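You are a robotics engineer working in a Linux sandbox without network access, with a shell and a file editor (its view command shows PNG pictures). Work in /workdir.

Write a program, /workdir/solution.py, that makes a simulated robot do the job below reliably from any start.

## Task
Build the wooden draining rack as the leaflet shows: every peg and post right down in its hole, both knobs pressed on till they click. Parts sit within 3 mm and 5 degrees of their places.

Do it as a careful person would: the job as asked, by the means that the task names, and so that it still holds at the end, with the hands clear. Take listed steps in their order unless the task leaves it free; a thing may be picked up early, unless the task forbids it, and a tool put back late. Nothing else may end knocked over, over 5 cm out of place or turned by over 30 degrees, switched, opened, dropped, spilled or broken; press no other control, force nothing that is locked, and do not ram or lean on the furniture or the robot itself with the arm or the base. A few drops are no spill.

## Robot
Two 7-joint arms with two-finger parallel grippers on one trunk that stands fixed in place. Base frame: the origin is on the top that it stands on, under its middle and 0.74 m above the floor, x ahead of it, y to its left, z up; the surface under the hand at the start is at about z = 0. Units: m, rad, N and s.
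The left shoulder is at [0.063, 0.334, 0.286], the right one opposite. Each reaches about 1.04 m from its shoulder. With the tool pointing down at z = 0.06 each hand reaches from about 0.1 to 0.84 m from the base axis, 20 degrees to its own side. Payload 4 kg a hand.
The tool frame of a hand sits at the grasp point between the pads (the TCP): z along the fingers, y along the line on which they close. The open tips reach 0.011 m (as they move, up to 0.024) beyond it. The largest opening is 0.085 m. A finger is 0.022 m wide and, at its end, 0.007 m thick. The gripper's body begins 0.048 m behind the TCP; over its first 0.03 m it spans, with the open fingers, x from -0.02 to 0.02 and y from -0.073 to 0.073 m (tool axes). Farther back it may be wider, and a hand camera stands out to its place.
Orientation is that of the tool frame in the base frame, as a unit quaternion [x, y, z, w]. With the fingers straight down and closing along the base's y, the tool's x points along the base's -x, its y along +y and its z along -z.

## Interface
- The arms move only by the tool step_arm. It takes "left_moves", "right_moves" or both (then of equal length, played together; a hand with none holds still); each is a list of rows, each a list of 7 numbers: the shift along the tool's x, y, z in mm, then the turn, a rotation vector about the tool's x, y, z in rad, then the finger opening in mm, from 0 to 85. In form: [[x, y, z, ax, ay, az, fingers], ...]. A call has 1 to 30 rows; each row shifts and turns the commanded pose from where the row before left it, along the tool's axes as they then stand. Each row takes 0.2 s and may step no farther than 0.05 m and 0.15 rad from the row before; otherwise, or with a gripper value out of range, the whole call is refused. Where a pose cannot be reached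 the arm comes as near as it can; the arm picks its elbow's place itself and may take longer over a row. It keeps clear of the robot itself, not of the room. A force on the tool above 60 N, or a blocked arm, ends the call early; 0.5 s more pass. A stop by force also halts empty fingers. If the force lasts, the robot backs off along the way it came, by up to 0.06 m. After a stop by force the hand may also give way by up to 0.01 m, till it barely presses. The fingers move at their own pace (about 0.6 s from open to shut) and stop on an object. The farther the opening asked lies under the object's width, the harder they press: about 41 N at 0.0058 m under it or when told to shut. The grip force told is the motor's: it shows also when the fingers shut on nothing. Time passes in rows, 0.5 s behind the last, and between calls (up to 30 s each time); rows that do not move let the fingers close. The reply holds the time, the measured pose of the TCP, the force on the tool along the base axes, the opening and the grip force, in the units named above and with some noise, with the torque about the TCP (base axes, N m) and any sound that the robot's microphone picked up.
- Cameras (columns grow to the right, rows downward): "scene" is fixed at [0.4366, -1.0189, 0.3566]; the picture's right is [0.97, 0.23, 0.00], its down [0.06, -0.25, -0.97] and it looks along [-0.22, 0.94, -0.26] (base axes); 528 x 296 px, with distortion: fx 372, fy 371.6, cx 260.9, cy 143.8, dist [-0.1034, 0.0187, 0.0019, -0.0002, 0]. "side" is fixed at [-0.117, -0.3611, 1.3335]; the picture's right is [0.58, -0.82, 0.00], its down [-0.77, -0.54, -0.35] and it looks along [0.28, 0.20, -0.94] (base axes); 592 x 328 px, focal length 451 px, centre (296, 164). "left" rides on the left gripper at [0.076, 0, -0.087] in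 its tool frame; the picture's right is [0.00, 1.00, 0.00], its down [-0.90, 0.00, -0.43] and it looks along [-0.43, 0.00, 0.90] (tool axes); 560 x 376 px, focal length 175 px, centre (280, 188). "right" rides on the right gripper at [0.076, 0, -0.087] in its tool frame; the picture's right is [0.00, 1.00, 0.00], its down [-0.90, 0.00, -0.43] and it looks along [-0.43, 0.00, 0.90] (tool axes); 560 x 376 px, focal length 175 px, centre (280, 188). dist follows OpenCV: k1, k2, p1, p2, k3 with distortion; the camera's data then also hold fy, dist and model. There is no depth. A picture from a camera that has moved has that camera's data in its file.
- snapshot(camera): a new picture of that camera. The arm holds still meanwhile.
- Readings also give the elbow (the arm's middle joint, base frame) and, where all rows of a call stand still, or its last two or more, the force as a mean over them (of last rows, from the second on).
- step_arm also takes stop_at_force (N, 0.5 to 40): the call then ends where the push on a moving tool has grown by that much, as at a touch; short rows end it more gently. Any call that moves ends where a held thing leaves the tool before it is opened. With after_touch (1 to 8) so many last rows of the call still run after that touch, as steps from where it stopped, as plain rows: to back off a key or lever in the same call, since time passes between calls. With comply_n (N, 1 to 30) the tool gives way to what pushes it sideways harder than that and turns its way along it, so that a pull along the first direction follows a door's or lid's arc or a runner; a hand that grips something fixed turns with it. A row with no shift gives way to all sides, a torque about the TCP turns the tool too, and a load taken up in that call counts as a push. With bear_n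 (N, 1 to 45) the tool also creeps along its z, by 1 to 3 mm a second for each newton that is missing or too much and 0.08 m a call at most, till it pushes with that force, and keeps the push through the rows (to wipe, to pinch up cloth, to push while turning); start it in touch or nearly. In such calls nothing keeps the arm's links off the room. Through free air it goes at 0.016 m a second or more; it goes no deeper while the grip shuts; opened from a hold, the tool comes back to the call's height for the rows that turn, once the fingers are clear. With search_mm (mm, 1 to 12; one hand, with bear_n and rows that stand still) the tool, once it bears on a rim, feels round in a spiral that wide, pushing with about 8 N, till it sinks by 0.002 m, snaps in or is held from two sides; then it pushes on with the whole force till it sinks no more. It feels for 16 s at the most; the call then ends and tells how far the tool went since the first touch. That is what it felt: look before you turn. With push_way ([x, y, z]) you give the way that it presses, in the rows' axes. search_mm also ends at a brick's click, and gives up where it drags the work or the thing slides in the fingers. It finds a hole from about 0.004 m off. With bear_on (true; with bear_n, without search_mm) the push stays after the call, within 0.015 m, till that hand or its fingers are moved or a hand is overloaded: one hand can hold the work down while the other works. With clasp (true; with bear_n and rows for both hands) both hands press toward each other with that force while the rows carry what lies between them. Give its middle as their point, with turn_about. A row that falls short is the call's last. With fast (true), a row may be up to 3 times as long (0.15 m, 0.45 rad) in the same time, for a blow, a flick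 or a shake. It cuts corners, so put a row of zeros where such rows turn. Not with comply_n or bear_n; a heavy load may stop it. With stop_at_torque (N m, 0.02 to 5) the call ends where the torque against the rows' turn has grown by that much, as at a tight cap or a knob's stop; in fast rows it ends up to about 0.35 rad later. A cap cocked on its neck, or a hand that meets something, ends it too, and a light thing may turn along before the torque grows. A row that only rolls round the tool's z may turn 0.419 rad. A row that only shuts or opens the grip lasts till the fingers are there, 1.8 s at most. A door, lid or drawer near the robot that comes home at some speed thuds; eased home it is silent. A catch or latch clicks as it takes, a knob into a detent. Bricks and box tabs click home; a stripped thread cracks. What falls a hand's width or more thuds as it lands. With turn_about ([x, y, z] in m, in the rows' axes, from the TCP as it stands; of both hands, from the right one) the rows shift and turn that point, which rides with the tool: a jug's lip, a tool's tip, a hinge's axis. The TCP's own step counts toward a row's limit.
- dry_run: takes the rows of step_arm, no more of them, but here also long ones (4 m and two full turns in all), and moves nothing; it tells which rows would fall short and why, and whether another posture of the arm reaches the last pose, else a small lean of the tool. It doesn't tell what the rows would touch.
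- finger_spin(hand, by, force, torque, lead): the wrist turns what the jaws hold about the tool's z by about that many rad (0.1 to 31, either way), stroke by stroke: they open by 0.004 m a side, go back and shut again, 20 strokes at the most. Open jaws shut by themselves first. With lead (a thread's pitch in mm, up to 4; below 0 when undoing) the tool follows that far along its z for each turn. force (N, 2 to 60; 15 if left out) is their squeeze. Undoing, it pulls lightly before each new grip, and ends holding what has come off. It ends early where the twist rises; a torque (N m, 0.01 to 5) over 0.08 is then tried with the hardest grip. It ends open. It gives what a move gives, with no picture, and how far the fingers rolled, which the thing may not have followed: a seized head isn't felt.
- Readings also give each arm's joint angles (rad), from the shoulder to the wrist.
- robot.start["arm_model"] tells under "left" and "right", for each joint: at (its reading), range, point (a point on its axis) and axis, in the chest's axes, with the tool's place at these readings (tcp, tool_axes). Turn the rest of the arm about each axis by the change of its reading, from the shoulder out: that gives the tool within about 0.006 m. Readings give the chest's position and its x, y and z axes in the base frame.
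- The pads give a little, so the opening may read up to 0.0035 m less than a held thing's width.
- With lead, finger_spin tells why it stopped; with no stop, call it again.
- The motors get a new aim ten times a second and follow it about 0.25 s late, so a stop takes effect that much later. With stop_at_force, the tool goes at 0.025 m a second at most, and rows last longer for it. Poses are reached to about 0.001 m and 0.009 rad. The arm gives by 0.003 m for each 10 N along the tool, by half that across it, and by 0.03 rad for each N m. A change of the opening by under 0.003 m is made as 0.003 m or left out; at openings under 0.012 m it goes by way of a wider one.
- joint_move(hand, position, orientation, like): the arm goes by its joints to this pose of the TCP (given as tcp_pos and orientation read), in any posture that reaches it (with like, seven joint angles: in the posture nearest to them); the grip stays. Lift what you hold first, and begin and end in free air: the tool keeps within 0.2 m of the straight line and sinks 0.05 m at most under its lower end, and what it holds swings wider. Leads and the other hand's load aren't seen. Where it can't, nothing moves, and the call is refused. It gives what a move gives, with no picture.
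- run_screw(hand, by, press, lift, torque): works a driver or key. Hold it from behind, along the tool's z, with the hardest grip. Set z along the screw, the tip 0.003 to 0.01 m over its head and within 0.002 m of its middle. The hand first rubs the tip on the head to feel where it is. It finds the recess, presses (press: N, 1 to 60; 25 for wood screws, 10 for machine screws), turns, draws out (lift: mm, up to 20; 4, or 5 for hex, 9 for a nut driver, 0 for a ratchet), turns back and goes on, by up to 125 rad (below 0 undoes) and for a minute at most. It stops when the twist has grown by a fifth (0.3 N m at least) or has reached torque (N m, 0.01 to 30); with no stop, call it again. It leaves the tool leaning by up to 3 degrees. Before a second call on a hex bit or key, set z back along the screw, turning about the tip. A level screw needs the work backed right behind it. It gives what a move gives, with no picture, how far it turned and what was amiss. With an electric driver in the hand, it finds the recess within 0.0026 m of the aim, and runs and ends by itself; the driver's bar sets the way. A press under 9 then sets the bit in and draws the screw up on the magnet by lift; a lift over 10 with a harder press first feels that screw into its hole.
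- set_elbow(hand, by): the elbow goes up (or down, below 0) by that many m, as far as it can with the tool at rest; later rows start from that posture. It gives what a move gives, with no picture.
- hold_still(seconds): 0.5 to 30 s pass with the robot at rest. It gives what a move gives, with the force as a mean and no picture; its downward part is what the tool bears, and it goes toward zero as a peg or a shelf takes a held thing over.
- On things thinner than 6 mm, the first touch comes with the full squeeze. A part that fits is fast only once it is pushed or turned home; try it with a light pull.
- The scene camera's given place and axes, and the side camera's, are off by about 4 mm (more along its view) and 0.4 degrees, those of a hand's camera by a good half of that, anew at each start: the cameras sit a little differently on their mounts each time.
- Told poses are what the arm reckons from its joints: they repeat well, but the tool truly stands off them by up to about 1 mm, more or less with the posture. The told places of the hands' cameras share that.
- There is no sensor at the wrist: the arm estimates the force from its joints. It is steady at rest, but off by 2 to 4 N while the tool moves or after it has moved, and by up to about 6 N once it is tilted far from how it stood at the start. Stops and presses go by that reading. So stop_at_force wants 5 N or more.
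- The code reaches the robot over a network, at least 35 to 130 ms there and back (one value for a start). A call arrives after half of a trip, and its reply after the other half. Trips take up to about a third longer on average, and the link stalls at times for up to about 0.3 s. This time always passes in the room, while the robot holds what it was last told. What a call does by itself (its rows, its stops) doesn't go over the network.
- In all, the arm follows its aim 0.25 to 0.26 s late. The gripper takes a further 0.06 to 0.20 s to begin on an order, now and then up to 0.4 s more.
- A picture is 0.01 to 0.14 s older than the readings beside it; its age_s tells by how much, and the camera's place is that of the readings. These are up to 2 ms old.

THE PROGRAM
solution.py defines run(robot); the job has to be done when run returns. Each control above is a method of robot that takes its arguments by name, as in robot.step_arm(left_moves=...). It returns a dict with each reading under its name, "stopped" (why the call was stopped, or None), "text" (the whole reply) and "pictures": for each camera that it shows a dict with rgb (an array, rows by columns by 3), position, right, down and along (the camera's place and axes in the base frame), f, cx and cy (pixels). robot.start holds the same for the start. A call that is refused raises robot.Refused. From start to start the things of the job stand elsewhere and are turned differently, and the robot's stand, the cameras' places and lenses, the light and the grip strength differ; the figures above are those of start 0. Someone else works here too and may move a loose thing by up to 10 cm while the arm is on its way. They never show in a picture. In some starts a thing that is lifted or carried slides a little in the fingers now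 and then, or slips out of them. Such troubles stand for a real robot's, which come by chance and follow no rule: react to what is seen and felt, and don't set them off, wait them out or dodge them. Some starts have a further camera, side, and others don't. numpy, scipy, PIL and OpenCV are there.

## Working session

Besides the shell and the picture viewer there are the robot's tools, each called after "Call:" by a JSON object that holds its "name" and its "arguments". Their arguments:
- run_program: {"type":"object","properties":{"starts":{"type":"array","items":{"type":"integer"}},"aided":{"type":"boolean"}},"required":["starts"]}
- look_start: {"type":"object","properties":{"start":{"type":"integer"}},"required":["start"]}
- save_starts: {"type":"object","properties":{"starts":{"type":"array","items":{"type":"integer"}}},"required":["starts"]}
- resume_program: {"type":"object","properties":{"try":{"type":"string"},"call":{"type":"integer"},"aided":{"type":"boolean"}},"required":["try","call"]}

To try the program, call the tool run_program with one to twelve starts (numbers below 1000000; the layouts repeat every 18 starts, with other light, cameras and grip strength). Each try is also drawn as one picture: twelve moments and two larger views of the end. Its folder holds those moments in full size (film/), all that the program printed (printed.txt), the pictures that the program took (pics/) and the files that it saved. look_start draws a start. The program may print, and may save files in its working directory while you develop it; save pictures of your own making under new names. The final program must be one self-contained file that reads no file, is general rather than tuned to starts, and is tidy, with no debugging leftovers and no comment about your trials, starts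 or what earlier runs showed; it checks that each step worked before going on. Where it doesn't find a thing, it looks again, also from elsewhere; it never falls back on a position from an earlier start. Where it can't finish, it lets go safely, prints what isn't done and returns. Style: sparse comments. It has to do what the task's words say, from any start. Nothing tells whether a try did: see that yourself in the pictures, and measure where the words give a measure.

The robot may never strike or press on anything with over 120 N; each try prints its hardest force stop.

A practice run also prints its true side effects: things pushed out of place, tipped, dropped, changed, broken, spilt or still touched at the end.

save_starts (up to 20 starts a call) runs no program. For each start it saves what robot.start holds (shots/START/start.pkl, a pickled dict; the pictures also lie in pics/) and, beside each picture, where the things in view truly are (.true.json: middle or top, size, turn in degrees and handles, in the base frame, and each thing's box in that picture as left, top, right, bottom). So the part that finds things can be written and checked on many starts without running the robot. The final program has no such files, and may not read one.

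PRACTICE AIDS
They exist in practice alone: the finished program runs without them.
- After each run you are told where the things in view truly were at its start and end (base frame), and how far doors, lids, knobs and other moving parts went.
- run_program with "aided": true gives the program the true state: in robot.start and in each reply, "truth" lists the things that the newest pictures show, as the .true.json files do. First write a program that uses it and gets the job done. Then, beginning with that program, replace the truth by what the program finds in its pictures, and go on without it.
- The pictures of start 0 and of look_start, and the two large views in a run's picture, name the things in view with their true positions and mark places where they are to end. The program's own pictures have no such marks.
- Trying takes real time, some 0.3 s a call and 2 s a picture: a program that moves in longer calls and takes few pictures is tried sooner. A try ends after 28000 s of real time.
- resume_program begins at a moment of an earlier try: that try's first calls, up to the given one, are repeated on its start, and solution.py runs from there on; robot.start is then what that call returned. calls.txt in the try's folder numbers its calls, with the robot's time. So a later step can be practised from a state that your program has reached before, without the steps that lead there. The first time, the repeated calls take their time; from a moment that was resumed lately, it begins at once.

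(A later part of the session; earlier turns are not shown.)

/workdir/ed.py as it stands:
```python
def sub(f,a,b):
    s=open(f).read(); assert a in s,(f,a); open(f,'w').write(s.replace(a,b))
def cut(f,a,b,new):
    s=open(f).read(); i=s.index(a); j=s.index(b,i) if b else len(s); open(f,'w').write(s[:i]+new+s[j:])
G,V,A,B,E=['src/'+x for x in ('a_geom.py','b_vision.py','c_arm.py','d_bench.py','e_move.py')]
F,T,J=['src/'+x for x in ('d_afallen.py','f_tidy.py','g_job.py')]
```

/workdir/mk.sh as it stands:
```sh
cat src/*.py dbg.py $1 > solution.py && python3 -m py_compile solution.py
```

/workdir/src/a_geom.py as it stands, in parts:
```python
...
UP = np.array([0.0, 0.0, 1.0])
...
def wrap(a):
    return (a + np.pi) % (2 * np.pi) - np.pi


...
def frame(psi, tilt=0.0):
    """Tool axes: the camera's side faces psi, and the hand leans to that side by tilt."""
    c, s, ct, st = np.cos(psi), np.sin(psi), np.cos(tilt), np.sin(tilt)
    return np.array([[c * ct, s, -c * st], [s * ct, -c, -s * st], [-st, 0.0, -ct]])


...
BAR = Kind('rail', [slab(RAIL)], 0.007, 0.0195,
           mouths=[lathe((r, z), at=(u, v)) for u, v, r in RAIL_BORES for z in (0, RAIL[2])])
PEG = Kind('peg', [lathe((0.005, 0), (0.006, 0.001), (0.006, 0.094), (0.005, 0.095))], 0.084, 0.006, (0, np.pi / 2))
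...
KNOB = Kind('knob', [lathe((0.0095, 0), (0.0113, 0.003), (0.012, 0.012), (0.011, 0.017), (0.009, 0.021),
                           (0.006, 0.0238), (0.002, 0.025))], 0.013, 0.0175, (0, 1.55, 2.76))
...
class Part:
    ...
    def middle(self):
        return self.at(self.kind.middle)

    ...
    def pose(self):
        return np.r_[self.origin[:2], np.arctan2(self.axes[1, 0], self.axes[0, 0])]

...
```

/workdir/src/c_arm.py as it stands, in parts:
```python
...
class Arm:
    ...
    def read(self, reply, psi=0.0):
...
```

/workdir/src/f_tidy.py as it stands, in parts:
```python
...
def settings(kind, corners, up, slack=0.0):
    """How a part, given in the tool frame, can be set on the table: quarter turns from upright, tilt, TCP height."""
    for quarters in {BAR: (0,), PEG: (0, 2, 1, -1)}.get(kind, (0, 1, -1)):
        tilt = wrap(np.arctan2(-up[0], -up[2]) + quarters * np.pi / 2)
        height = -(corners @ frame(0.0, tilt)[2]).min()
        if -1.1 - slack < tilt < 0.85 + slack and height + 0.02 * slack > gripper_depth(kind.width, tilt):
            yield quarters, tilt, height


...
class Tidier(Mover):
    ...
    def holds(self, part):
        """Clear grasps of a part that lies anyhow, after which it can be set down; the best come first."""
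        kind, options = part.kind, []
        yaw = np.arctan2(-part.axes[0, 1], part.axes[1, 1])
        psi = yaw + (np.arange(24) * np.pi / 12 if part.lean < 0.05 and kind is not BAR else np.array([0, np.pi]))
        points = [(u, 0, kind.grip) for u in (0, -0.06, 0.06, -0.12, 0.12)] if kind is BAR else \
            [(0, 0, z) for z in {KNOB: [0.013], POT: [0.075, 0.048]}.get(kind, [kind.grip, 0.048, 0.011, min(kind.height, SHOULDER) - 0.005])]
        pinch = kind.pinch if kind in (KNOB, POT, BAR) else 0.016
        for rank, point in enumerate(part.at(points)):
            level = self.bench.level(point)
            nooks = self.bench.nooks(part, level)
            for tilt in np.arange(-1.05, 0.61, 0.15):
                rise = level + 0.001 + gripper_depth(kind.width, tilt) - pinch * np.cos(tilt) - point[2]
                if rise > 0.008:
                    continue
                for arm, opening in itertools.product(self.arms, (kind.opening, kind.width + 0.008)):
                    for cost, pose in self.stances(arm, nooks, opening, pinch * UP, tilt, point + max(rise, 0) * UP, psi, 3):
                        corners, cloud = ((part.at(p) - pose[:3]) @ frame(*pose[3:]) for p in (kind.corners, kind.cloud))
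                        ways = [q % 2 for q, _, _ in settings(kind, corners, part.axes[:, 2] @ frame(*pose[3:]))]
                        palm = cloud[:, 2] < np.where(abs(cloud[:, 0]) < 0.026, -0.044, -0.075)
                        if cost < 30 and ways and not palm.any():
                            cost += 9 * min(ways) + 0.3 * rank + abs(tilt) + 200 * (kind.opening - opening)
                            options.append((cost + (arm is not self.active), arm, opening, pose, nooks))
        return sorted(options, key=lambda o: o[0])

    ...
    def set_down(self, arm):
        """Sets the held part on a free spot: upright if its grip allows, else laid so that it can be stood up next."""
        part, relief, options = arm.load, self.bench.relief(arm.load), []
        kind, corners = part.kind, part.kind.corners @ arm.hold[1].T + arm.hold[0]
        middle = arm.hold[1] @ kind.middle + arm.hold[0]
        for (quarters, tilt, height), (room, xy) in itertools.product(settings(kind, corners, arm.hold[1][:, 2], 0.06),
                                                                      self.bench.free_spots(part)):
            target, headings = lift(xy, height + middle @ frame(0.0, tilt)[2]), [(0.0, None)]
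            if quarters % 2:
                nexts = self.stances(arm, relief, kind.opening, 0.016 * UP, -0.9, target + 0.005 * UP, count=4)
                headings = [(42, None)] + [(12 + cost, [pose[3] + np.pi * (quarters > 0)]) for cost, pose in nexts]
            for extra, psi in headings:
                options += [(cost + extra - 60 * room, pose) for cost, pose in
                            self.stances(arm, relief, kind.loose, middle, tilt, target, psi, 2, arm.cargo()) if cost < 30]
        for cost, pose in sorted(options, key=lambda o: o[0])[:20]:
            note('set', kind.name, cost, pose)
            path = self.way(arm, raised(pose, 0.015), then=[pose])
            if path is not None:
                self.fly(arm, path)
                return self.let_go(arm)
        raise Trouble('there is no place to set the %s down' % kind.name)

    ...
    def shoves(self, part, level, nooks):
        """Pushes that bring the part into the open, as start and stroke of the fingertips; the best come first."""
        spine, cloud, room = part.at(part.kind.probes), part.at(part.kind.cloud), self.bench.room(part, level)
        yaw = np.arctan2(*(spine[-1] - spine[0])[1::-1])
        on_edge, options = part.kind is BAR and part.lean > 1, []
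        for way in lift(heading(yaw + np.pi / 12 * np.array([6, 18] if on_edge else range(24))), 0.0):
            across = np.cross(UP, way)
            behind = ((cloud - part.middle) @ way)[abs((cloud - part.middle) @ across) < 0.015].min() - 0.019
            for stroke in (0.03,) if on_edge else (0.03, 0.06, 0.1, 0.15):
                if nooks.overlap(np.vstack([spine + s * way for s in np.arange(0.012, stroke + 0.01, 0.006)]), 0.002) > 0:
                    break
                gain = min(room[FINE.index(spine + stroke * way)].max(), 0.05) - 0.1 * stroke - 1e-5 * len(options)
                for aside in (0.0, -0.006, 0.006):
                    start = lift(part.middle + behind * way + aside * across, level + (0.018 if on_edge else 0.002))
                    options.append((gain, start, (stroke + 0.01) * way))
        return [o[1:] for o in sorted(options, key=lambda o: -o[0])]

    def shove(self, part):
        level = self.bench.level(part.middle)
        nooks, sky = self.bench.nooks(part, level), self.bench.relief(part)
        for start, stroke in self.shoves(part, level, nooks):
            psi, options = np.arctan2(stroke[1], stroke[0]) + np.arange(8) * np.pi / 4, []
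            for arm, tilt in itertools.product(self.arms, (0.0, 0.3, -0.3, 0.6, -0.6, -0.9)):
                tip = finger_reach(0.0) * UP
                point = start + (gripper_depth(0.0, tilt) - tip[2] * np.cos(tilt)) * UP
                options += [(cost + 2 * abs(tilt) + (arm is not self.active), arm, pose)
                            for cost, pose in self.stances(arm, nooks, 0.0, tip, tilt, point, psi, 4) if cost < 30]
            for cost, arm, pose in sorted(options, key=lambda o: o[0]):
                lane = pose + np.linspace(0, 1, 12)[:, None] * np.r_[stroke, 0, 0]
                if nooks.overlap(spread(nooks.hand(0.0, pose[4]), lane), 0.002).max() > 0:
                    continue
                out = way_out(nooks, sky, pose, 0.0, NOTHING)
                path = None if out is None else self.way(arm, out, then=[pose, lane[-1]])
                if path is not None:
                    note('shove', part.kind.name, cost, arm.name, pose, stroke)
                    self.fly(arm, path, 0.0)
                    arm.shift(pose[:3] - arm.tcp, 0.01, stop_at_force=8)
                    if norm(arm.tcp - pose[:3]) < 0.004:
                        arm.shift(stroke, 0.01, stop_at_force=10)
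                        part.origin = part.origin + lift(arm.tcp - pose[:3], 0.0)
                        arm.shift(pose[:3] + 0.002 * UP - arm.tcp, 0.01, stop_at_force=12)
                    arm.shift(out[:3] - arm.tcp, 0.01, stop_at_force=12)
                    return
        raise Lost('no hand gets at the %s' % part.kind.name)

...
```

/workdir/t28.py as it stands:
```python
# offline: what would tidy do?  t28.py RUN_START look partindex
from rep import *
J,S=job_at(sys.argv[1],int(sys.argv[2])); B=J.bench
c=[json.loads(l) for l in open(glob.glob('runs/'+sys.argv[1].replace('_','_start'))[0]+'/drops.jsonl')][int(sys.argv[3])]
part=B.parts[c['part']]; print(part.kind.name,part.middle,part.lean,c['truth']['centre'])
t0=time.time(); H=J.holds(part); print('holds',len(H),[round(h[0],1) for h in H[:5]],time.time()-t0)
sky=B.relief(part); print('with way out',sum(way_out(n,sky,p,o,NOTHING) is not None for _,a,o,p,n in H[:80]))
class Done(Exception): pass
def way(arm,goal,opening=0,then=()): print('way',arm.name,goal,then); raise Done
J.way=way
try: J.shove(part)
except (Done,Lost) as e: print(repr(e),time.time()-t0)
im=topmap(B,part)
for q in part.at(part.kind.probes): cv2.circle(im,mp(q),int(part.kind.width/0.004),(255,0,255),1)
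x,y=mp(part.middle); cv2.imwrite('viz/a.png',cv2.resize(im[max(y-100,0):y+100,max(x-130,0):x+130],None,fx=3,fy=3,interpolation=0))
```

View /workdir/viz/a.png

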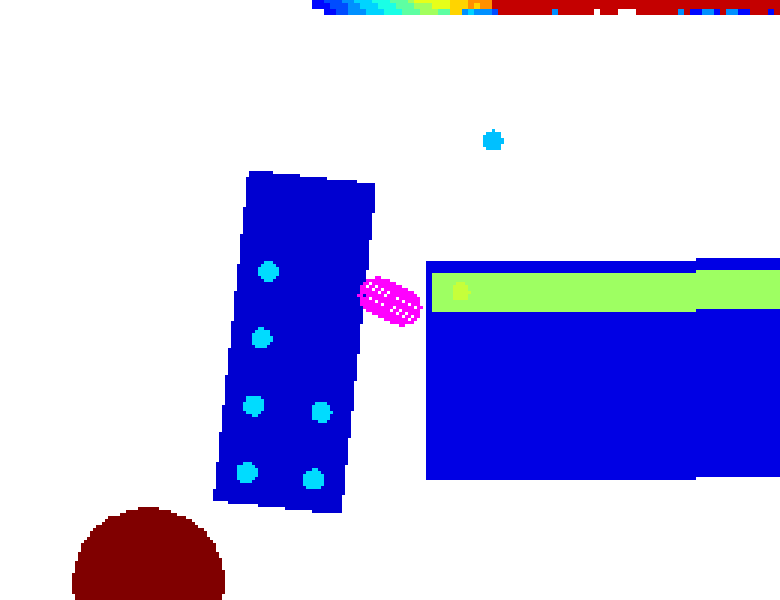

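```bash
cd /workdir && cat > /tmp/e.py <<'EOF'
from ed import *
sub(T,'''    for quarters in {BAR: (0,), PEG: (0, 2, 1, -1)}.get(kind, (0, 1, -1)):
        tilt = wrap(np.arctan2(-up[0], -up[2]) + quarters * np.pi / 2)
        height''','''    skewed = kind is KNOB and abs(up[1]) > 0.3
    for quarters in (1,) if skewed else {BAR: (0,), PEG: (0, 2, 1, -1)}.get(kind, (0, 1, -1)):
        tilt = np.arctan2(up[2], -up[0]) if skewed else np.arctan2(-up[0], -up[2]) + quarters * np.pi / 2
        tilt = wrap(2 * tilt) / 2 * (abs(up[1]) < 0.97) if skewed else wrap(tilt)
        height''')
s=open(T).read()
s=s.replace('''    skewed = kind is KNOB and abs(up[1]) > 0.3
    for quarters in (1,) if skewed else {BAR: (0,), PEG: (0, 2, 1, -1)}.get(kind, (0, 1, -1)):
        tilt = np.arctan2(up[2], -up[0]) if skewed else np.arctan2(-up[0], -up[2]) + quarters * np.pi / 2
        tilt = wrap(2 * tilt) / 2 * (abs(up[1]) < 0.97) if skewed else wrap(tilt)
        height''','''    turns = [(quarters, wrap(np.arctan2(-up[0], -up[2]) + quarters * np.pi / 2))
             for quarters in {BAR: (0,), PEG: (0, 2, 1, -1)}.get(kind, (0, 1, -1))]
    for quarters, tilt in [(1, 0.0)] if kind is KNOB and abs(up[1]) > 0.3 else turns:
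        height''')
open(T,'w').write(s)
sub(T,"if part.lean < 0.05 and kind is not BAR else","if kind is KNOB or part.lean < 0.05 and kind is not BAR else")
sub(T,"cost += 9 * min(ways) + 0.3 * rank","cost += 9 * min(ways) + 3 * abs(part.axes[:, 2] @ frame(*pose[3:])[:, 1]) + 0.3 * rank")
sub(T,"point + max(rise, 0) * UP, psi, 3):","point + max(rise, 0) * UP, psi, 4):")
sub(T,'''                headings = [(42, None)] + [(12 + cost, [pose[3] + np.pi * (quarters > 0)]) for cost, pose in nexts]''',
'''                away = np.pi - np.arctan2(*(frame(0.0, tilt) @ arm.hold[1][:, 2])[1::-1])
                headings = [(42, None)] + [(12 + cost, [pose[3] + away]) for cost, pose in nexts]''')
sub(T,"        on_edge, options = part.kind is BAR and part.lean > 1, []\n","        on_edge, options = part.kind is BAR and part.lean > 1, []\n        height = level + (0.018 if on_edge else np.clip(part.middle[2] - level - 0.003, 0.002, 0.012))\n")
sub(T,"aside * across, level + (0.018 if on_edge else 0.002))","aside * across, height)")
sub(T,"itertools.product(self.arms, (0.0, 0.3, -0.3, 0.6, -0.6, -0.9))","itertools.product(self.arms, np.arange(-0.9, 0.61, 0.15))")
EOF
PYTHONPATH=. python3 /tmp/e.py; python3 t28.py 024_419 149 8; python3 t28.py 024_419 137 8;  python3 t28.py 024_419 60 3
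```

```text
knob [0.248 0.169 0.012] 1.55 [0.249, 0.169, 0.012]
holds 0 [] 0.7878355979919434
with way out 0
Lost('no hand gets at the knob') 3.6220498085021973
knob [0.246 0.166 0.012] 1.55 [0.249, 0.169, 0.012]
holds 0 [] 0.729027509689331
with way out 0
Lost('no hand gets at the knob') 4.246491432189941
knob [ 0.125 -0.263  0.012] 1.55 [0.125, -0.261, 0.012]
holds 35 [np.float64(11.7), np.float64(12.2), np.float64(12.2), np.float64(12.6), np.float64(13.7)] 0.7209300994873047
with way out 35
way left [ 0.12  -0.24   0.059 -0.172  0.6  ] [array([ 0.12 , -0.24 ,  0.035, -0.172,  0.6  ]), array([ 0.143, -0.272,  0.035, -0.172,  0.6  ])]
Done() 1.0398259162902832
```

```bash
cd /workdir && sh mk.sh
```

```text
(no output)
```

Call:
{"name": "run_program", "arguments": {"starts": [438,440,441,442,445,446,447,449]}}

```text
start 438: the program ran to its end; ended at 691 s after 468 calls; force stops 0; side effects: none; picture: runs/025_start438/film.png
truly, at the start (base frame, m): rack base middle [0.244, -0.076, 0.015], turned -156.0 degrees; plate peg middle [0.265, 0.197, 0.056], turned -117.0 degrees; plate peg middle [0.286, 0.237, 0.056], turned -117.0 degrees; plate peg middle [0.305, 0.176, 0.056], turned -117.0 degrees; plate peg middle [0.326, 0.216, 0.056], turned -117.0 degrees; plate peg middle [0.345, 0.156, 0.056], turned -117.0 degrees; plate peg middle [0.366, 0.196, 0.056], turned -117.0 degrees; plate peg middle [0.385, 0.135, 0.056], turned -117.0 degrees; plate peg middle [0.406, 0.175, 0.056], turned -117.0 degrees; rail post middle [0.425, 0.115, 0.089], turned -117.0 degrees; rail post middle [0.446, 0.155, 0.089], turned -117.0 degrees; cloth rail middle [0.489, -0.081, 0.007], turned 92.0 degrees; cutlery pot middle [0.339, -0.273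, 0.048], turned -109.0 degrees; rail knob middle [0.261, -0.361, 0.013], turned -137.0 degrees; rail knob middle [0.197, -0.401, 0.013], turned -143.0 degrees; rack leaflet middle [0.627, -0.119, 0.133], turned -89.0 degrees
truly, at the end (base frame, m): rack base middle [0.244, -0.076, 0.015], turned -156.0 degrees; plate peg middle [0.256, -0.02, 0.058], turned -156.0 degrees; plate peg middle [0.22, -0.036, 0.058], turned 70.0 degrees; plate peg middle [0.329, 0.013, 0.058], turned 19.0 degrees; plate peg middle [0.293, -0.003, 0.058], turned 73.0 degrees; plate peg middle [0.281, -0.072, 0.058], turned 62.0 degrees; plate peg middle [0.244, -0.089, 0.058], turned 19.0 degrees; plate peg middle [0.354, -0.039, 0.058], turned 66.0 degrees; plate peg middle [0.317, -0.056, 0.058], turned 24.0 degrees; rail post middle [0.381, -0.071, 0.091], turned -120.0 degrees; rail post middle [0.149, -0.176, 0.091], turned 130.0 degrees; cloth rail middle [0.265, -0.122, 0.152], turned 24.0 degrees; cutlery pot middle [0.158, -0.093, 0.058], turned -31.0 degrees; rail knob middle [0.149, -0.176, 0.172], turned -93.0 degrees; rail knob middle [0.381, -0.071, 0.172], turned -72.0 degrees; base seal middle [0.288, -0.58, 0.023], turned -90.0 degrees
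truly, parts that move: white pizza box right lid wing turns from 90 (shut) to 0 (open) degrees: 0 at the start, 0 to 0 on the way, 0 at the end

start 440: the program ran to its end; ended at 725 s after 477 calls; force stops 0; side effects: none; picture: runs/025_start440/film.png
truly, at the start (base frame, m): rack base middle [0.253, -0.07, 0.015], turned -41.0 degrees; plate peg middle [0.221, 0.131, 0.056], turned -65.0 degrees; plate peg middle [0.202, 0.172, 0.056], turned -65.0 degrees; plate peg middle [0.262, 0.15, 0.056], turned -65.0 degrees; plate peg middle [0.243, 0.191, 0.056], turned -65.0 degrees; plate peg middle [0.303, 0.169, 0.056], turned -65.0 degrees; plate peg middle [0.284, 0.21, 0.056], turned -65.0 degrees; plate peg middle [0.344, 0.188, 0.056], turned -65.0 degrees; plate peg middle [0.325, 0.229, 0.056], turned -65.0 degrees; rail post middle [0.384, 0.207, 0.089], turned -65.0 degrees; rail post middle [0.365, 0.247, 0.089], turned -65.0 degrees; cloth rail middle [0.473, -0.236, 0.007], turned 87.0 degrees; cutlery pot middle [0.377, -0.285, 0.048], turned 72.0 degrees; rail knob middle [0.306, -0.289, 0.013], turned -45.0 degrees; rail knob middle [0.386, -0.397, 0.013], turned 158.0 degrees; rack leaflet middle [0.623, -0.116, 0.133], turned -89.0 degrees
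truly, at the end (base frame, m): rack base middle [0.253, -0.07, 0.015], turned -41.0 degrees; plate peg middle [0.197, -0.082, 0.058], turned -109.0 degrees; plate peg middle [0.227, -0.108, 0.058], turned -86.0 degrees; plate peg middle [0.136, -0.029, 0.058], turned -136.0 degrees; plate peg middle [0.166, -0.056, 0.058], turned -142.0 degrees; plate peg middle [0.235, -0.038, 0.058], turned 178.0 degrees; plate peg middle [0.265, -0.064, 0.058], turned 151.0 degrees; plate peg middle [0.174, 0.014, 0.058], turned -160.0 degrees; plate peg middle [0.204, -0.012, 0.058], turned 146.0 degrees; rail post middle [0.19, 0.053, 0.091], turned 74.0 degrees; rail post middle [0.384, -0.114, 0.091], turned -123.0 degrees; cloth rail middle [0.288, -0.031, 0.152], turned 139.0 degrees; cutlery pot middle [0.305, -0.141, 0.058], turned -179.0 degrees; rail knob middle [0.384, -0.114, 0.172], turned 53.0 degrees; rail knob middle [0.19, 0.053, 0.172], turned 136.0 degrees; base seal middle [0.288, -0.58, 0.023], turned -90.0 degrees
truly, parts that move: white pizza box right lid wing turns from 90 (shut) to 0 (open) degrees: 0 at the start, 0 to 0 on the way, 0 at the end

start 441: the program ran to its end; ended at 740 s after 510 calls; force stops 0; side effects: none; picture: runs/025_start441/film.png
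truly, at the start (base frame, m): rack base middle [0.202, -0.075, 0.015], turned -88.0 degrees; plate peg middle [0.279, 0.228, 0.056], turned -123.0 degrees; plate peg middle [0.304, 0.266, 0.056], turned -123.0 degrees; plate peg middle [0.317, 0.204, 0.056], turned -123.0 degrees; plate peg middle [0.341, 0.241, 0.056], turned -123.0 degrees; plate peg middle [0.355, 0.179, 0.056], turned -123.0 degrees; plate peg middle [0.379, 0.217, 0.056], turned -123.0 degrees; plate peg middle [0.393, 0.155, 0.056], turned -123.0 degrees; plate peg middle [0.417, 0.193, 0.056], turned -123.0 degrees; rail post middle [0.43, 0.13, 0.089], turned -123.0 degrees; rail post middle [0.455, 0.168, 0.089], turned -123.0 degrees; cloth rail middle [0.416, -0.106, 0.007], turned -128.0 degrees; cutlery pot middle [0.341, -0.341, 0.048], turned -5.0 degrees; rail knob middle [0.201, -0.288, 0.013], turned -114.0 degrees; rail knob middle [0.334, -0.262, 0.013], turned -98.0 degrees; rack leaflet middle [0.637, -0.09, 0.133], turned -90.0 degrees
truly, at the end (base frame, m): rack base middle [0.202, -0.075, 0.015], turned -88.0 degrees; plate peg middle [0.155, -0.042, 0.058], turned -140.0 degrees; plate peg middle [0.156, -0.082, 0.058], turned 130.0 degrees; plate peg middle [0.151, 0.038, 0.058], turned 105.0 degrees; plate peg middle [0.153, -0.002, 0.058], turned 162.0 degrees; plate peg middle [0.212, -0.04, 0.058], turned 127.0 degrees; plate peg middle [0.214, -0.079, 0.058], turned 72.0 degrees; plate peg middle [0.209, 0.04, 0.058], turned 144.0 degrees; plate peg middle [0.211, 0.001, 0.058], turned 78.0 degrees; rail post middle [0.249, 0.055, 0.091], turned -99.0 degrees; rail post middle [0.258, -0.201, 0.091], turned -172.0 degrees; cloth rail middle [0.254, -0.073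, 0.152], turned -88.0 degrees; cutlery pot middle [0.185, -0.161, 0.058], turned 72.0 degrees; rail knob middle [0.258, -0.201, 0.172], turned -10.0 degrees; rail knob middle [0.249, 0.055, 0.172], turned 91.0 degrees; base seal middle [0.288, -0.58, 0.023], turned -90.0 degrees
truly, parts that move: white pizza box right lid wing turns from 90 (shut) to 0 (open) degrees: 0 at the start, 0 to 0 on the way, 0 at the end

start 442: the program ran to its end; ended at 691 s after 481 calls; force stops 0; side effects: none; picture: runs/025_start442/film.png
truly, at the start (base frame, m): rack base middle [0.25, -0.014, 0.015], turned -21.0 degrees; plate peg middle [0.15, 0.169, 0.056], turned -79.0 degrees; plate peg middle [0.141, 0.213, 0.056], turned -79.0 degrees; plate peg middle [0.194, 0.177, 0.056], turned -79.0 degrees; plate peg middle [0.185, 0.221, 0.056], turned -79.0 degrees; plate peg middle [0.238, 0.186, 0.056], turned -79.0 degrees; plate peg middle [0.229, 0.23, 0.056], turned -79.0 degrees; plate peg middle [0.282, 0.195, 0.056], turned -79.0 degrees; plate peg middle [0.273, 0.239, 0.056], turned -79.0 degrees; rail post middle [0.326, 0.204, 0.089], turned -79.0 degrees; rail post middle [0.318, 0.248, 0.089], turned -79.0 degrees; cloth rail middle [0.467, -0.024, 0.007], turned -84.0 degrees; cutlery pot middle [0.364, -0.271, 0.048], turned -166.0 degrees; rail knob middle [0.229, -0.196, 0.013], turned 61.0 degrees; rail knob middle [0.187, -0.321, 0.013], turned -30.0 degrees; rack leaflet middle [0.631, 0.056, 0.133], turned -89.0 degrees
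truly, at the end (base frame, m): rack base middle [0.25, -0.014, 0.015], turned -21.0 degrees; plate peg middle [0.201, -0.044, 0.058], turned -94.0 degrees; plate peg middle [0.238, -0.058, 0.058], turned -103.0 degrees; plate peg middle [0.126, -0.015, 0.058], turned -114.0 degrees; plate peg middle [0.163, -0.029, 0.058], turned -131.0 degrees; plate peg middle [0.222, 0.01, 0.058], turned -154.0 degrees; plate peg middle [0.258, -0.005, 0.058], turned 172.0 degrees; plate peg middle [0.147, 0.039, 0.058], turned -127.0 degrees; plate peg middle [0.184, 0.025, 0.058], turned 163.0 degrees; rail post middle [0.149, 0.081, 0.091], turned -83.0 degrees; rail post middle [0.388, -0.012, 0.091], turned 125.0 degrees; cloth rail middle [0.269, 0.035, 0.152], turned 159.0 degrees; cutlery pot middle [0.321, -0.063, 0.058], turned 62.0 degrees; rail knob middle [0.149, 0.082, 0.172], turned 37.0 degrees; rail knob middle [0.388, -0.012, 0.172], turned 38.0 degrees; plinth ring middle [0.273, -0.765, 0.007], turned -90.0 degrees
truly, parts that move: white pizza box lid flap turns from 90 (shut) to 0 (open) degrees: 0 at the start, 0 to 0 on the way, 0 at the end

start 445: the program ran to its end; ended at 914 s after 566 calls; force stops 0; side effects: none; picture: runs/025_start445/film.png
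truly, at the start (base frame, m): rack base middle [0.243, -0.004, 0.015], turned -34.0 degrees; plate peg middle [0.252, 0.208, 0.056], turned -86.0 degrees; plate peg middle [0.249, 0.253, 0.056], turned -86.0 degrees; plate peg middle [0.297, 0.212, 0.056], turned -86.0 degrees; plate peg middle [0.294, 0.256, 0.056], turned -86.0 degrees; plate peg middle [0.342, 0.215, 0.056], turned -86.0 degrees; plate peg middle [0.339, 0.26, 0.056], turned -86.0 degrees; plate peg middle [0.387, 0.218, 0.056], turned -86.0 degrees; plate peg middle [0.384, 0.263, 0.056], turned -86.0 degrees; rail post middle [0.432, 0.221, 0.089], turned -86.0 degrees; rail post middle [0.429, 0.266, 0.089], turned -86.0 degrees; cloth rail middle [0.487, -0.079, 0.007], turned -87.0 degrees; cutlery pot middle [0.339, -0.262, 0.048], turned 14.0 degrees; rail knob middle [0.326, -0.181, 0.013], turned -158.0 degrees; rail knob middle [0.207, -0.226, 0.013], turned -71.0 degrees; peg holder middle [0.34, 0.237, 0.012], turned -86.0 degrees
truly, at the end (base frame, m): rack base middle [0.243, -0.004, 0.015], turned -34.0 degrees; plate peg middle [0.188, -0.023, 0.058], turned -76.0 degrees; plate peg middle [0.222, -0.045, 0.058], turned -131.0 degrees; plate peg middle [0.123, 0.022, 0.058], turned -149.0 degrees; plate peg middle [0.155, 0.0, 0.058], turned -133.0 degrees; plate peg middle [0.221, 0.025, 0.058], turned -166.0 degrees; plate peg middle [0.254, 0.003, 0.058], turned 153.0 degrees; plate peg middle [0.155, 0.07, 0.058], turned -142.0 degrees; plate peg middle [0.188, 0.048, 0.058], turned 171.0 degrees; rail post middle [0.167, 0.111, 0.091], turned 47.0 degrees; rail post middle [0.379, -0.034, 0.091], turned -125.0 degrees; cloth rail middle [0.273, 0.039, 0.152], turned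 -34.0 degrees; cutlery pot middle [0.302, -0.07, 0.058], turned 123.0 degrees; rail knob middle [0.167, 0.111, 0.172], turned 165.0 degrees; rail knob middle [0.379, -0.034, 0.172], turned -77.0 degrees; plinth ring middle [0.273, -0.765, 0.007], turned -90.0 degrees
truly, parts that move: white pizza box lid flap turns from 90 (shut) to 0 (open) degrees: 0 at the start, 0 to 0 on the way, 0 at the end
Looking again: the knob slipped out of the fingers

start 446: the program ran to its end; ended at 673 s after 462 calls; force stops 0; side effects: none; picture: runs/025_start446/film.png
truly, at the start (base frame, m): rack base middle [0.286, -0.037, 0.015], turned -93.0 degrees; plate peg middle [0.243, 0.197, 0.056], turned -102.0 degrees; plate peg middle [0.252, 0.241, 0.056], turned -102.0 degrees; plate peg middle [0.287, 0.187, 0.056], turned -102.0 degrees; plate peg middle [0.296, 0.231, 0.056], turned -102.0 degrees; plate peg middle [0.33, 0.177, 0.056], turned -102.0 degrees; plate peg middle [0.34, 0.221, 0.056], turned -102.0 degrees; plate peg middle [0.374, 0.168, 0.056], turned -102.0 degrees; plate peg middle [0.384, 0.212, 0.056], turned -102.0 degrees; rail post middle [0.418, 0.158, 0.089], turned -102.0 degrees; rail post middle [0.428, 0.202, 0.089], turned -102.0 degrees; cloth rail middle [0.42, -0.204, 0.007], turned 91.0 degrees; cutlery pot middle [0.316, -0.259, 0.048], turned -125.0 degrees; rail knob middle [0.19, -0.223, 0.013], turned 82.0 degrees; rail knob middle [0.152, -0.292, 0.013], turned 177.0 degrees; rack leaflet middle [0.581, -0.032, 0.133], turned -91.0 degrees
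truly, at the end (base frame, m): rack base middle [0.286, -0.038, 0.015], turned -93.0 degrees; plate peg middle [0.242, -0.001, 0.058], turned -139.0 degrees; plate peg middle [0.239, -0.04, 0.058], turned 167.0 degrees; plate peg middle [0.246, 0.079, 0.058], turned 133.0 degrees; plate peg middle [0.243, 0.039, 0.058], turned 154.0 degrees; plate peg middle [0.299, -0.003, 0.058], turned 113.0 degrees; plate peg middle [0.298, -0.043, 0.058], turned 96.0 degrees; plate peg middle [0.303, 0.077, 0.058], turned 33.0 degrees; plate peg middle [0.301, 0.037, 0.058], turned 96.0 degrees; rail post middle [0.344, 0.088, 0.091], turned -106.0 degrees; rail post middle [0.332, -0.168, 0.091], turned -172.0 degrees; cloth rail middle [0.338, -0.041, 0.152], turned 87.0 degrees; cutlery pot middle [0.261, -0.122, 0.058], turned -39.0 degrees; rail knob middle [0.332, -0.168, 0.172], turned -96.0 degrees; rail knob middle [0.344, 0.088, 0.172], turned 99.0 degrees; base seal middle [0.238, -0.53, 0.023], turned -90.0 degrees
truly, parts that move: white pizza box lid flap turns from 90 (shut) to 0 (open) degrees: 0 at the start, 0 to 0 on the way, 0 at the end

start 447: the program ran to its end; ended at 676 s after 467 calls; force stops 0; side effects: none; picture: runs/025_start447/film.png
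truly, at the start (base frame, m): rack base middle [0.224, -0.028, 0.015], turned -63.0 degrees; plate peg middle [0.151, 0.241, 0.056], turned -108.0 degrees; plate peg middle [0.165, 0.283, 0.056], turned -108.0 degrees; plate peg middle [0.194, 0.227, 0.056], turned -108.0 degrees; plate peg middle [0.208, 0.269, 0.056], turned -108.0 degrees; plate peg middle [0.236, 0.213, 0.056], turned -108.0 degrees; plate peg middle [0.25, 0.255, 0.056], turned -108.0 degrees; plate peg middle [0.279, 0.199, 0.056], turned -108.0 degrees; plate peg middle [0.293, 0.241, 0.056], turned -108.0 degrees; rail post middle [0.322, 0.185, 0.089], turned -108.0 degrees; rail post middle [0.336, 0.227, 0.089], turned -108.0 degrees; cloth rail middle [0.399, -0.046, 0.007], turned -92.0 degrees; cutlery pot middle [0.382, -0.27, 0.048], turned 122.0 degrees; rail knob middle [0.282, -0.317, 0.013], turned -78.0 degrees; rail knob middle [0.111, -0.23, 0.013], turned 162.0 degrees; rack leaflet middle [0.551, 0.04, 0.133], turned -95.0 degrees
truly, at the end (base frame, m): rack base middle [0.224, -0.028, 0.015], turned -63.0 degrees; plate peg middle [0.167, -0.017, 0.058], turned -142.0 degrees; plate peg middle [0.185, -0.053, 0.058], turned -154.0 degrees; plate peg middle [0.131, 0.054, 0.058], turned 179.0 degrees; plate peg middle [0.149, 0.018, 0.058], turned -171.0 degrees; plate peg middle [0.219, 0.008, 0.058], turned 142.0 degrees; plate peg middle [0.237, -0.028, 0.058], turned 130.0 degrees; plate peg middle [0.183, 0.08, 0.058], turned 156.0 degrees; plate peg middle [0.201, 0.044, 0.058], turned 118.0 degrees; rail post middle [0.213, 0.109, 0.091], turned -89.0 degrees; rail post middle [0.328, -0.119, 0.091], turned 136.0 degrees; cloth rail middle [0.271, -0.005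, 0.152], turned -63.0 degrees; cutlery pot middle [0.243, -0.113, 0.058], turned -122.0 degrees; rail knob middle [0.213, 0.109, 0.172], turned 153.0 degrees; rail knob middle [0.328, -0.119, 0.172], turned -16.0 degrees; base seal middle [0.238, -0.53, 0.023], turned -90.0 degrees
truly, parts that move: white pizza box lid flap turns from 90 (shut) to 0 (open) degrees: 0 at the start, 0 to 0 on the way, 0 at the end

start 449: the program ran to its end; ended at 828 s after 576 calls; force stops 0; side effects: none; picture: runs/025_start449/film.png
truly, at the start (base frame, m): rack base middle [0.238, 0.025, 0.015], turned 122.0 degrees; plate peg middle [0.18, 0.233, 0.056], turned -90.0 degrees; plate peg middle [0.181, 0.278, 0.056], turned -90.0 degrees; plate peg middle [0.225, 0.232, 0.056], turned -90.0 degrees; plate peg middle [0.226, 0.277, 0.056], turned -90.0 degrees; plate peg middle [0.27, 0.232, 0.056], turned -90.0 degrees; plate peg middle [0.271, 0.277, 0.056], turned -90.0 degrees; plate peg middle [0.315, 0.232, 0.056], turned -90.0 degrees; plate peg middle [0.316, 0.277, 0.056], turned -90.0 degrees; rail post middle [0.36, 0.231, 0.089], turned -90.0 degrees; rail post middle [0.361, 0.276, 0.089], turned -90.0 degrees; cloth rail middle [0.422, 0.029, 0.007], turned 86.0 degrees; cutlery pot middle [0.448, -0.301, 0.048], turned 78.0 degrees; rail knob middle [0.355, -0.21, 0.013], turned -92.0 degrees; rail knob middle [0.265, -0.181, 0.013], turned -175.0 degrees; rack leaflet middle [0.605, 0.02, 0.133], turned -88.0 degrees
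truly, at the end (base frame, m): rack base middle [0.238, 0.025, 0.015], turned 122.0 degrees; plate peg middle [0.296, 0.019, 0.058], turned 70.0 degrees; plate peg middle [0.274, 0.053, 0.058], turned 23.0 degrees; plate peg middle [0.337, -0.049, 0.058], turned 1.0 degrees; plate peg middle [0.316, -0.014, 0.058], turned 25.0 degrees; plate peg middle [0.246, -0.011, 0.058], turned -29.0 degrees; plate peg middle [0.225, 0.023, 0.058], turned -58.0 degrees; plate peg middle [0.288, -0.079, 0.058], turned 13.0 degrees; plate peg middle [0.267, -0.045, 0.058], turned -53.0 degrees; rail post middle [0.261, -0.111, 0.091], turned -70.0 degrees; rail post middle [0.126, 0.107, 0.091], turned -155.0 degrees; cloth rail middle [0.194, -0.003, 0.152], turned 122.0 degrees; cutlery pot middle [0.21, 0.109, 0.058], turned 41.0 degrees; rail knob middle [0.126, 0.107, 0.172], turned -7.0 degrees; rail knob middle [0.261, -0.111, 0.172], turned 152.0 degrees; plinth ring middle [0.273, -0.765, 0.007], turned -90.0 degrees
truly, parts that move: white pizza box lid flap turns from 90 (shut) to 0 (open) degrees: 0 at the start, 0 to 0 on the way, 0 at the end
Looking again: the peg does not go into its hole
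```

```bash
cd /workdir && cat > sm.sh <<'EOF'
# summary of runs: retries per part, troubles
for d in runs/$1*; do echo "== $d $(grep -c 'look#' $d/log.txt) looks; pokes: $(awk '/lowered/{n++} /RESULT (post|peg|pot|rail|knob)/{printf "%s%d ", substr($2,1,2), n; n=0}' $d/log.txt) tamps $(grep -c 'RESULT tamp' $d/log.txt) swings $(grep -c '^swing' $d/log.txt) maxcost $(grep '^plan' $d/log.txt | awk '{if($3>m)m=$3} END{print m}') $(grep TROUBLE $d/log.txt | cut -c9-60 | tr '\n' ';')"; done
EOF
sh sm.sh 022; sh sm.sh 025
```

```text
== runs/022_start396 121 looks; pokes: po1 po1 ra1 kn1 kn1 pe1 pe1 pe1 pe1 pe1 pe1 pe2 pe1 po1  tamps 3 swings 0 maxcost 49.605 the knob is not where it was;
== runs/022_start397 100 looks; pokes: po1 po1 ra1 kn1 kn1 pe1 pe1 pe1 pe1 pe2 pe1 pe1 pe1 po1  tamps 0 swings 0 maxcost 46.654 
== runs/022_start401 98 looks; pokes: po1 po1 ra1 kn1 kn1 pe1 pe1 pe1 pe1 pe1 pe1 pe1 pe1 po1  tamps 0 swings 0 maxcost 50.369 
== runs/022_start403 112 looks; pokes: po1 po4 ra1 kn1 kn1 pe2 pe1 pe1 pe1 pe3 pe1 pe1 pe2 po1  tamps 0 swings 1 maxcost 52.901 
== runs/022_start407 98 looks; pokes: po1 po1 ra1 kn1 kn1 pe1 pe1 pe1 pe1 pe1 pe1 pe1 pe1 po1  tamps 0 swings 1 maxcost 44.536 
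== runs/022_start408 108 looks; pokes: po1 po1 ra1 kn1 kn1 pe1 pe2 pe1 pe1 pe1 pe1 pe1 pe1 po1  tamps 0 swings 0 maxcost 44.198 the knob is not where it was;
== runs/025_start438 102 looks; pokes: po1 po2 ra1 kn1 kn1 pe2 pe1 pe1 pe1 pe1 pe1 pe1 pe1 po1  tamps 0 swings 0 maxcost 48.081 
== runs/025_start440 100 looks; pokes: po1 po1 ra1 kn1 kn1 pe1 pe1 pe2 pe1 pe1 pe1 pe1 pe1 po1  tamps 0 swings 0 maxcost 45.837 
== runs/025_start441 106 looks; pokes: po1 po4 ra1 kn1 kn1 pe1 pe1 pe1 pe1 pe1 pe1 pe1 pe1 po2  tamps 0 swings 0 maxcost 45.944 
== runs/025_start442 101 looks; pokes: po1 po1 ra1 kn1 kn1 pe1 pe1 pe1 pe1 pe1 pe1 pe1 pe1 po1  tamps 0 swings 0 maxcost 45.348 
== runs/025_start445 114 looks; pokes: po1 po1 ra1 kn1 kn1 pe1 pe1 pe2 pe1 pe1 pe1 pe1 pe1 po1  tamps 0 swings 0 maxcost 44.800 the knob slipped out of the fingers;
== runs/025_start446 98 looks; pokes: po1 po1 ra1 kn1 kn1 pe1 pe1 pe1 pe1 pe1 pe1 pe1 pe1 po1  tamps 0 swings 1 maxcost 47.719 
== runs/025_start447 100 looks; pokes: po1 po1 ra1 kn1 kn1 pe1 pe1 pe1 pe1 pe2 pe1 pe1 pe1 po1  tamps 0 swings 0 maxcost 46.486 
== runs/025_start449 125 looks; pokes: po1 po1 ra1 kn1 kn1 pe2 pe1 pe2 pe1 pe1 pe9 pe1 pe1 po1  tamps 0 swings 0 maxcost 44.190 the peg does not go into its hole;
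```

```bash
cd /workdir && n=$(grep -n "TROUBLE" runs/025_start449/log.txt | cut -d: -f1); sed -n "$((n-135)),$((n+70))p" runs/025_start449/log.txt | grep -E "plan|gauge|lowered|sight|look#|RESULT|TROUBLE|set |take" | cut -c1-130 | paste - - | head -60; echo; grep -E "plan post|gauge|lowered|sight|look#|RESULT" runs/025_start441/log.txt | sed -n '15,60p' | cut -c1-100 | paste - - -
```

```text
    look#73 r	   sight base [-0.008 0.020 0.123] 0.995
   gauge [0.625 0.516 0.000] 1.000	    look#74 r
   gauge [0.105 0.484 0.000] 1.000	   lowered (0 0) [0.082 0.012 -0.100]
RESULT peg [0.943 1.216 -0.397]	    look#75 r
   sight base [-0.160 -0.127 0.125] 0.979	plan peg 1.272 right 0.030 [0.227 0.278 0.098 -0.596 0.150] [0.317 -0.013 0.100 1.390 0.150]
    look#76 r	   sight holder [0.109 0.199 1.434] 1.000
    look#77 r	   sight holder [-0.066 -0.127 -1.520] 1.000
    look#78 r	   sight base [0.211 0.008 0.066] 0.835
    look#79 r	   sight base [-0.096 0.017 -0.042] 0.828
   gauge [0.686 0.805 0.000] 1.000	    look#80 r
   gauge [0.148 -0.042 -0.000] 1.000	   lowered (0 0) [0.6 0.5 17.9]
    look#81 r	   sight base [0.206 -0.058 0.387] 0.829
   gauge [-0.073 -1.051 0.000] 1.000	    look#82 r
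   gauge [-0.207 -0.185 0.000] 1.000	   lowered (0 0) [0.3 -0.1 18.2]
    look#83 r	   sight base [-0.044 -0.035 -0.504] 0.835
   gauge [-0.023 0.068 0.000] 1.000	    look#84 r
   gauge [-0.072 0.289 -0.000] 1.000	   lowered [0.001 0.002] [-2.4 0.6 19.5]
    look#85 r	   sight base [0.192 0.050 0.310] 0.805
   gauge [0.414 -0.613 0.000] 1.000	    look#86 r
   gauge [-0.502 0.834 0.000] 1.000	   lowered [-0.002 -0.000] [1.0 -1.6 18.6]
    look#87 r	   sight base [-0.178 0.244 0.514] 0.829
   gauge [-0.135 0.651 0.000] 1.000	    look#88 r
   gauge [0.542 0.550 -0.000] 1.000	   lowered [0.001 -0.002] [0.9 1.1 19.5]
    look#89 r	   sight base [0.024 -0.403 -0.193] 0.824
   gauge [-0.321 -0.087 -0.000] 1.000	    look#90 r
   gauge [0.253 0.026 -0.000] 1.000	   lowered [-0.002 0.003] [-2.0 -2.6 19.5]
    look#91 r	   sight base [-0.057 0.029 0.245] 0.822
   gauge [0.050 -0.233 -0.000] 1.000	    look#92 r
   gauge [-0.166 0.021 0.000] 1.000	   lowered [-0.002 -0.003] [3.5 0.3 19.5]
    look#93 r	   sight base [0.076 0.104 -0.224] 0.841
   gauge [-0.161 -0.083 -0.000] 1.000	    look#94 r
   gauge [0.179 -0.179 0.000] 1.000	   lowered [0.004 0.000] [-1.9 3.3 19.5]
TROUBLE the peg does not go into its hole	set peg -5.162 [0.384 0.103 0.090 0.927 0.157]
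    look#95 r	    look#96 r
    look#97 r	    look#98 r
    look#99 r	    look#100 r
plan peg 0.550 right 0.030 [0.384 0.103 0.090 0.928 0.150] [0.317 -0.013 0.100 1.389 0.150]	    look#101 r
   sight base [0.063 -0.067 -0.516] 0.824	    look#102 r
   sight base [-0.045 -0.067 -0.072] 0.825	   gauge [0.848 0.039 0.000] 1.000
    look#103 r	   gauge [-0.222 -0.051 0.000] 1.000
   lowered (0 0) [0.097 0.616 -0.197]	RESULT peg [0.502 0.772 -0.394]
    look#104 r	   sight base [-0.126 0.113 0.363] 0.788
plan peg 1.460 right 0.030 [0.182 0.232 0.098 -1.240 0.300] [0.296 0.022 0.100 1.679 0.300]	    look#105 r
   sight holder [0.091 0.499 -2.332] 1.000	    look#106 r

plan post 1.270 right 0.034 [0.430 0.130 0.130 0.694 0.000] [0.251 0.057 0.132 1.113 0.000]	    look#15 r	   sight holder [2.0 1.3 -4.7] 1.000
    look#16 r	   sight holder [0.294 0.111 -1.043] 1.000	    look#17 r
   sight base [-0.838 -0.640 2.366] 0.792	    look#18 r	   sight base [-0.094 0.145 -0.899] 0.786
   gauge [-0.813 0.033 0.000] 1.000	    look#19 r	   gauge [0.412 -0.407 -0.000] 1.000
   lowered (0 0) [0.283 0.012 -0.198]	RESULT post [1.205 1.400 -0.096]	    look#20 r
   sight base [-0.251 -0.252 -3.146] 0.888	plan post 0.700 left 0.034 [0.456 0.169 0.130 -0.386 0.000] [0.257 -0.200 0.132 -1.216 0.000]	    look#21 l
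   sight holder [-2.1 -0.4 4.8] 1.000	    look#22 l	   sight holder [-0.016 -0.430 2.323] 0.935
    look#23 l	   sight base [1.425 -0.979 2.530] 0.755	    look#24 l
   sight base [0.119 -0.072 2.788] 0.755	   gauge [-1.270 -0.483 0.000] 1.000	    look#25 l
   gauge [0.980 0.249 0.000] 1.000	   lowered (0 0) [-0.2 -0.2 19.5]	    look#26 l
   sight base [-0.077 -0.119 0.759] 0.765	   gauge [0.388 -0.433 0.000] 1.000	    look#27 l
   gauge [-0.060 0.414 0.000] 1.000	   lowered (0 0) [-0.1 0.1 19.5]	    look#28 l
   sight base [0.142 -0.330 -1.202] 0.776	   gauge [-0.034 -0.823 0.000] 1.000	    look#29 l
   gauge [-0.066 0.670 0.000] 1.000	   lowered [0.001 0.002] [1.0 -0.4 19.5]	    look#30 l
   sight base [0.078 0.471 -0.719] 0.776	   gauge [0.115 -0.110 0.000] 1.000	    look#31 l
   gauge [-0.434 0.557 -0.000] 1.000		
```

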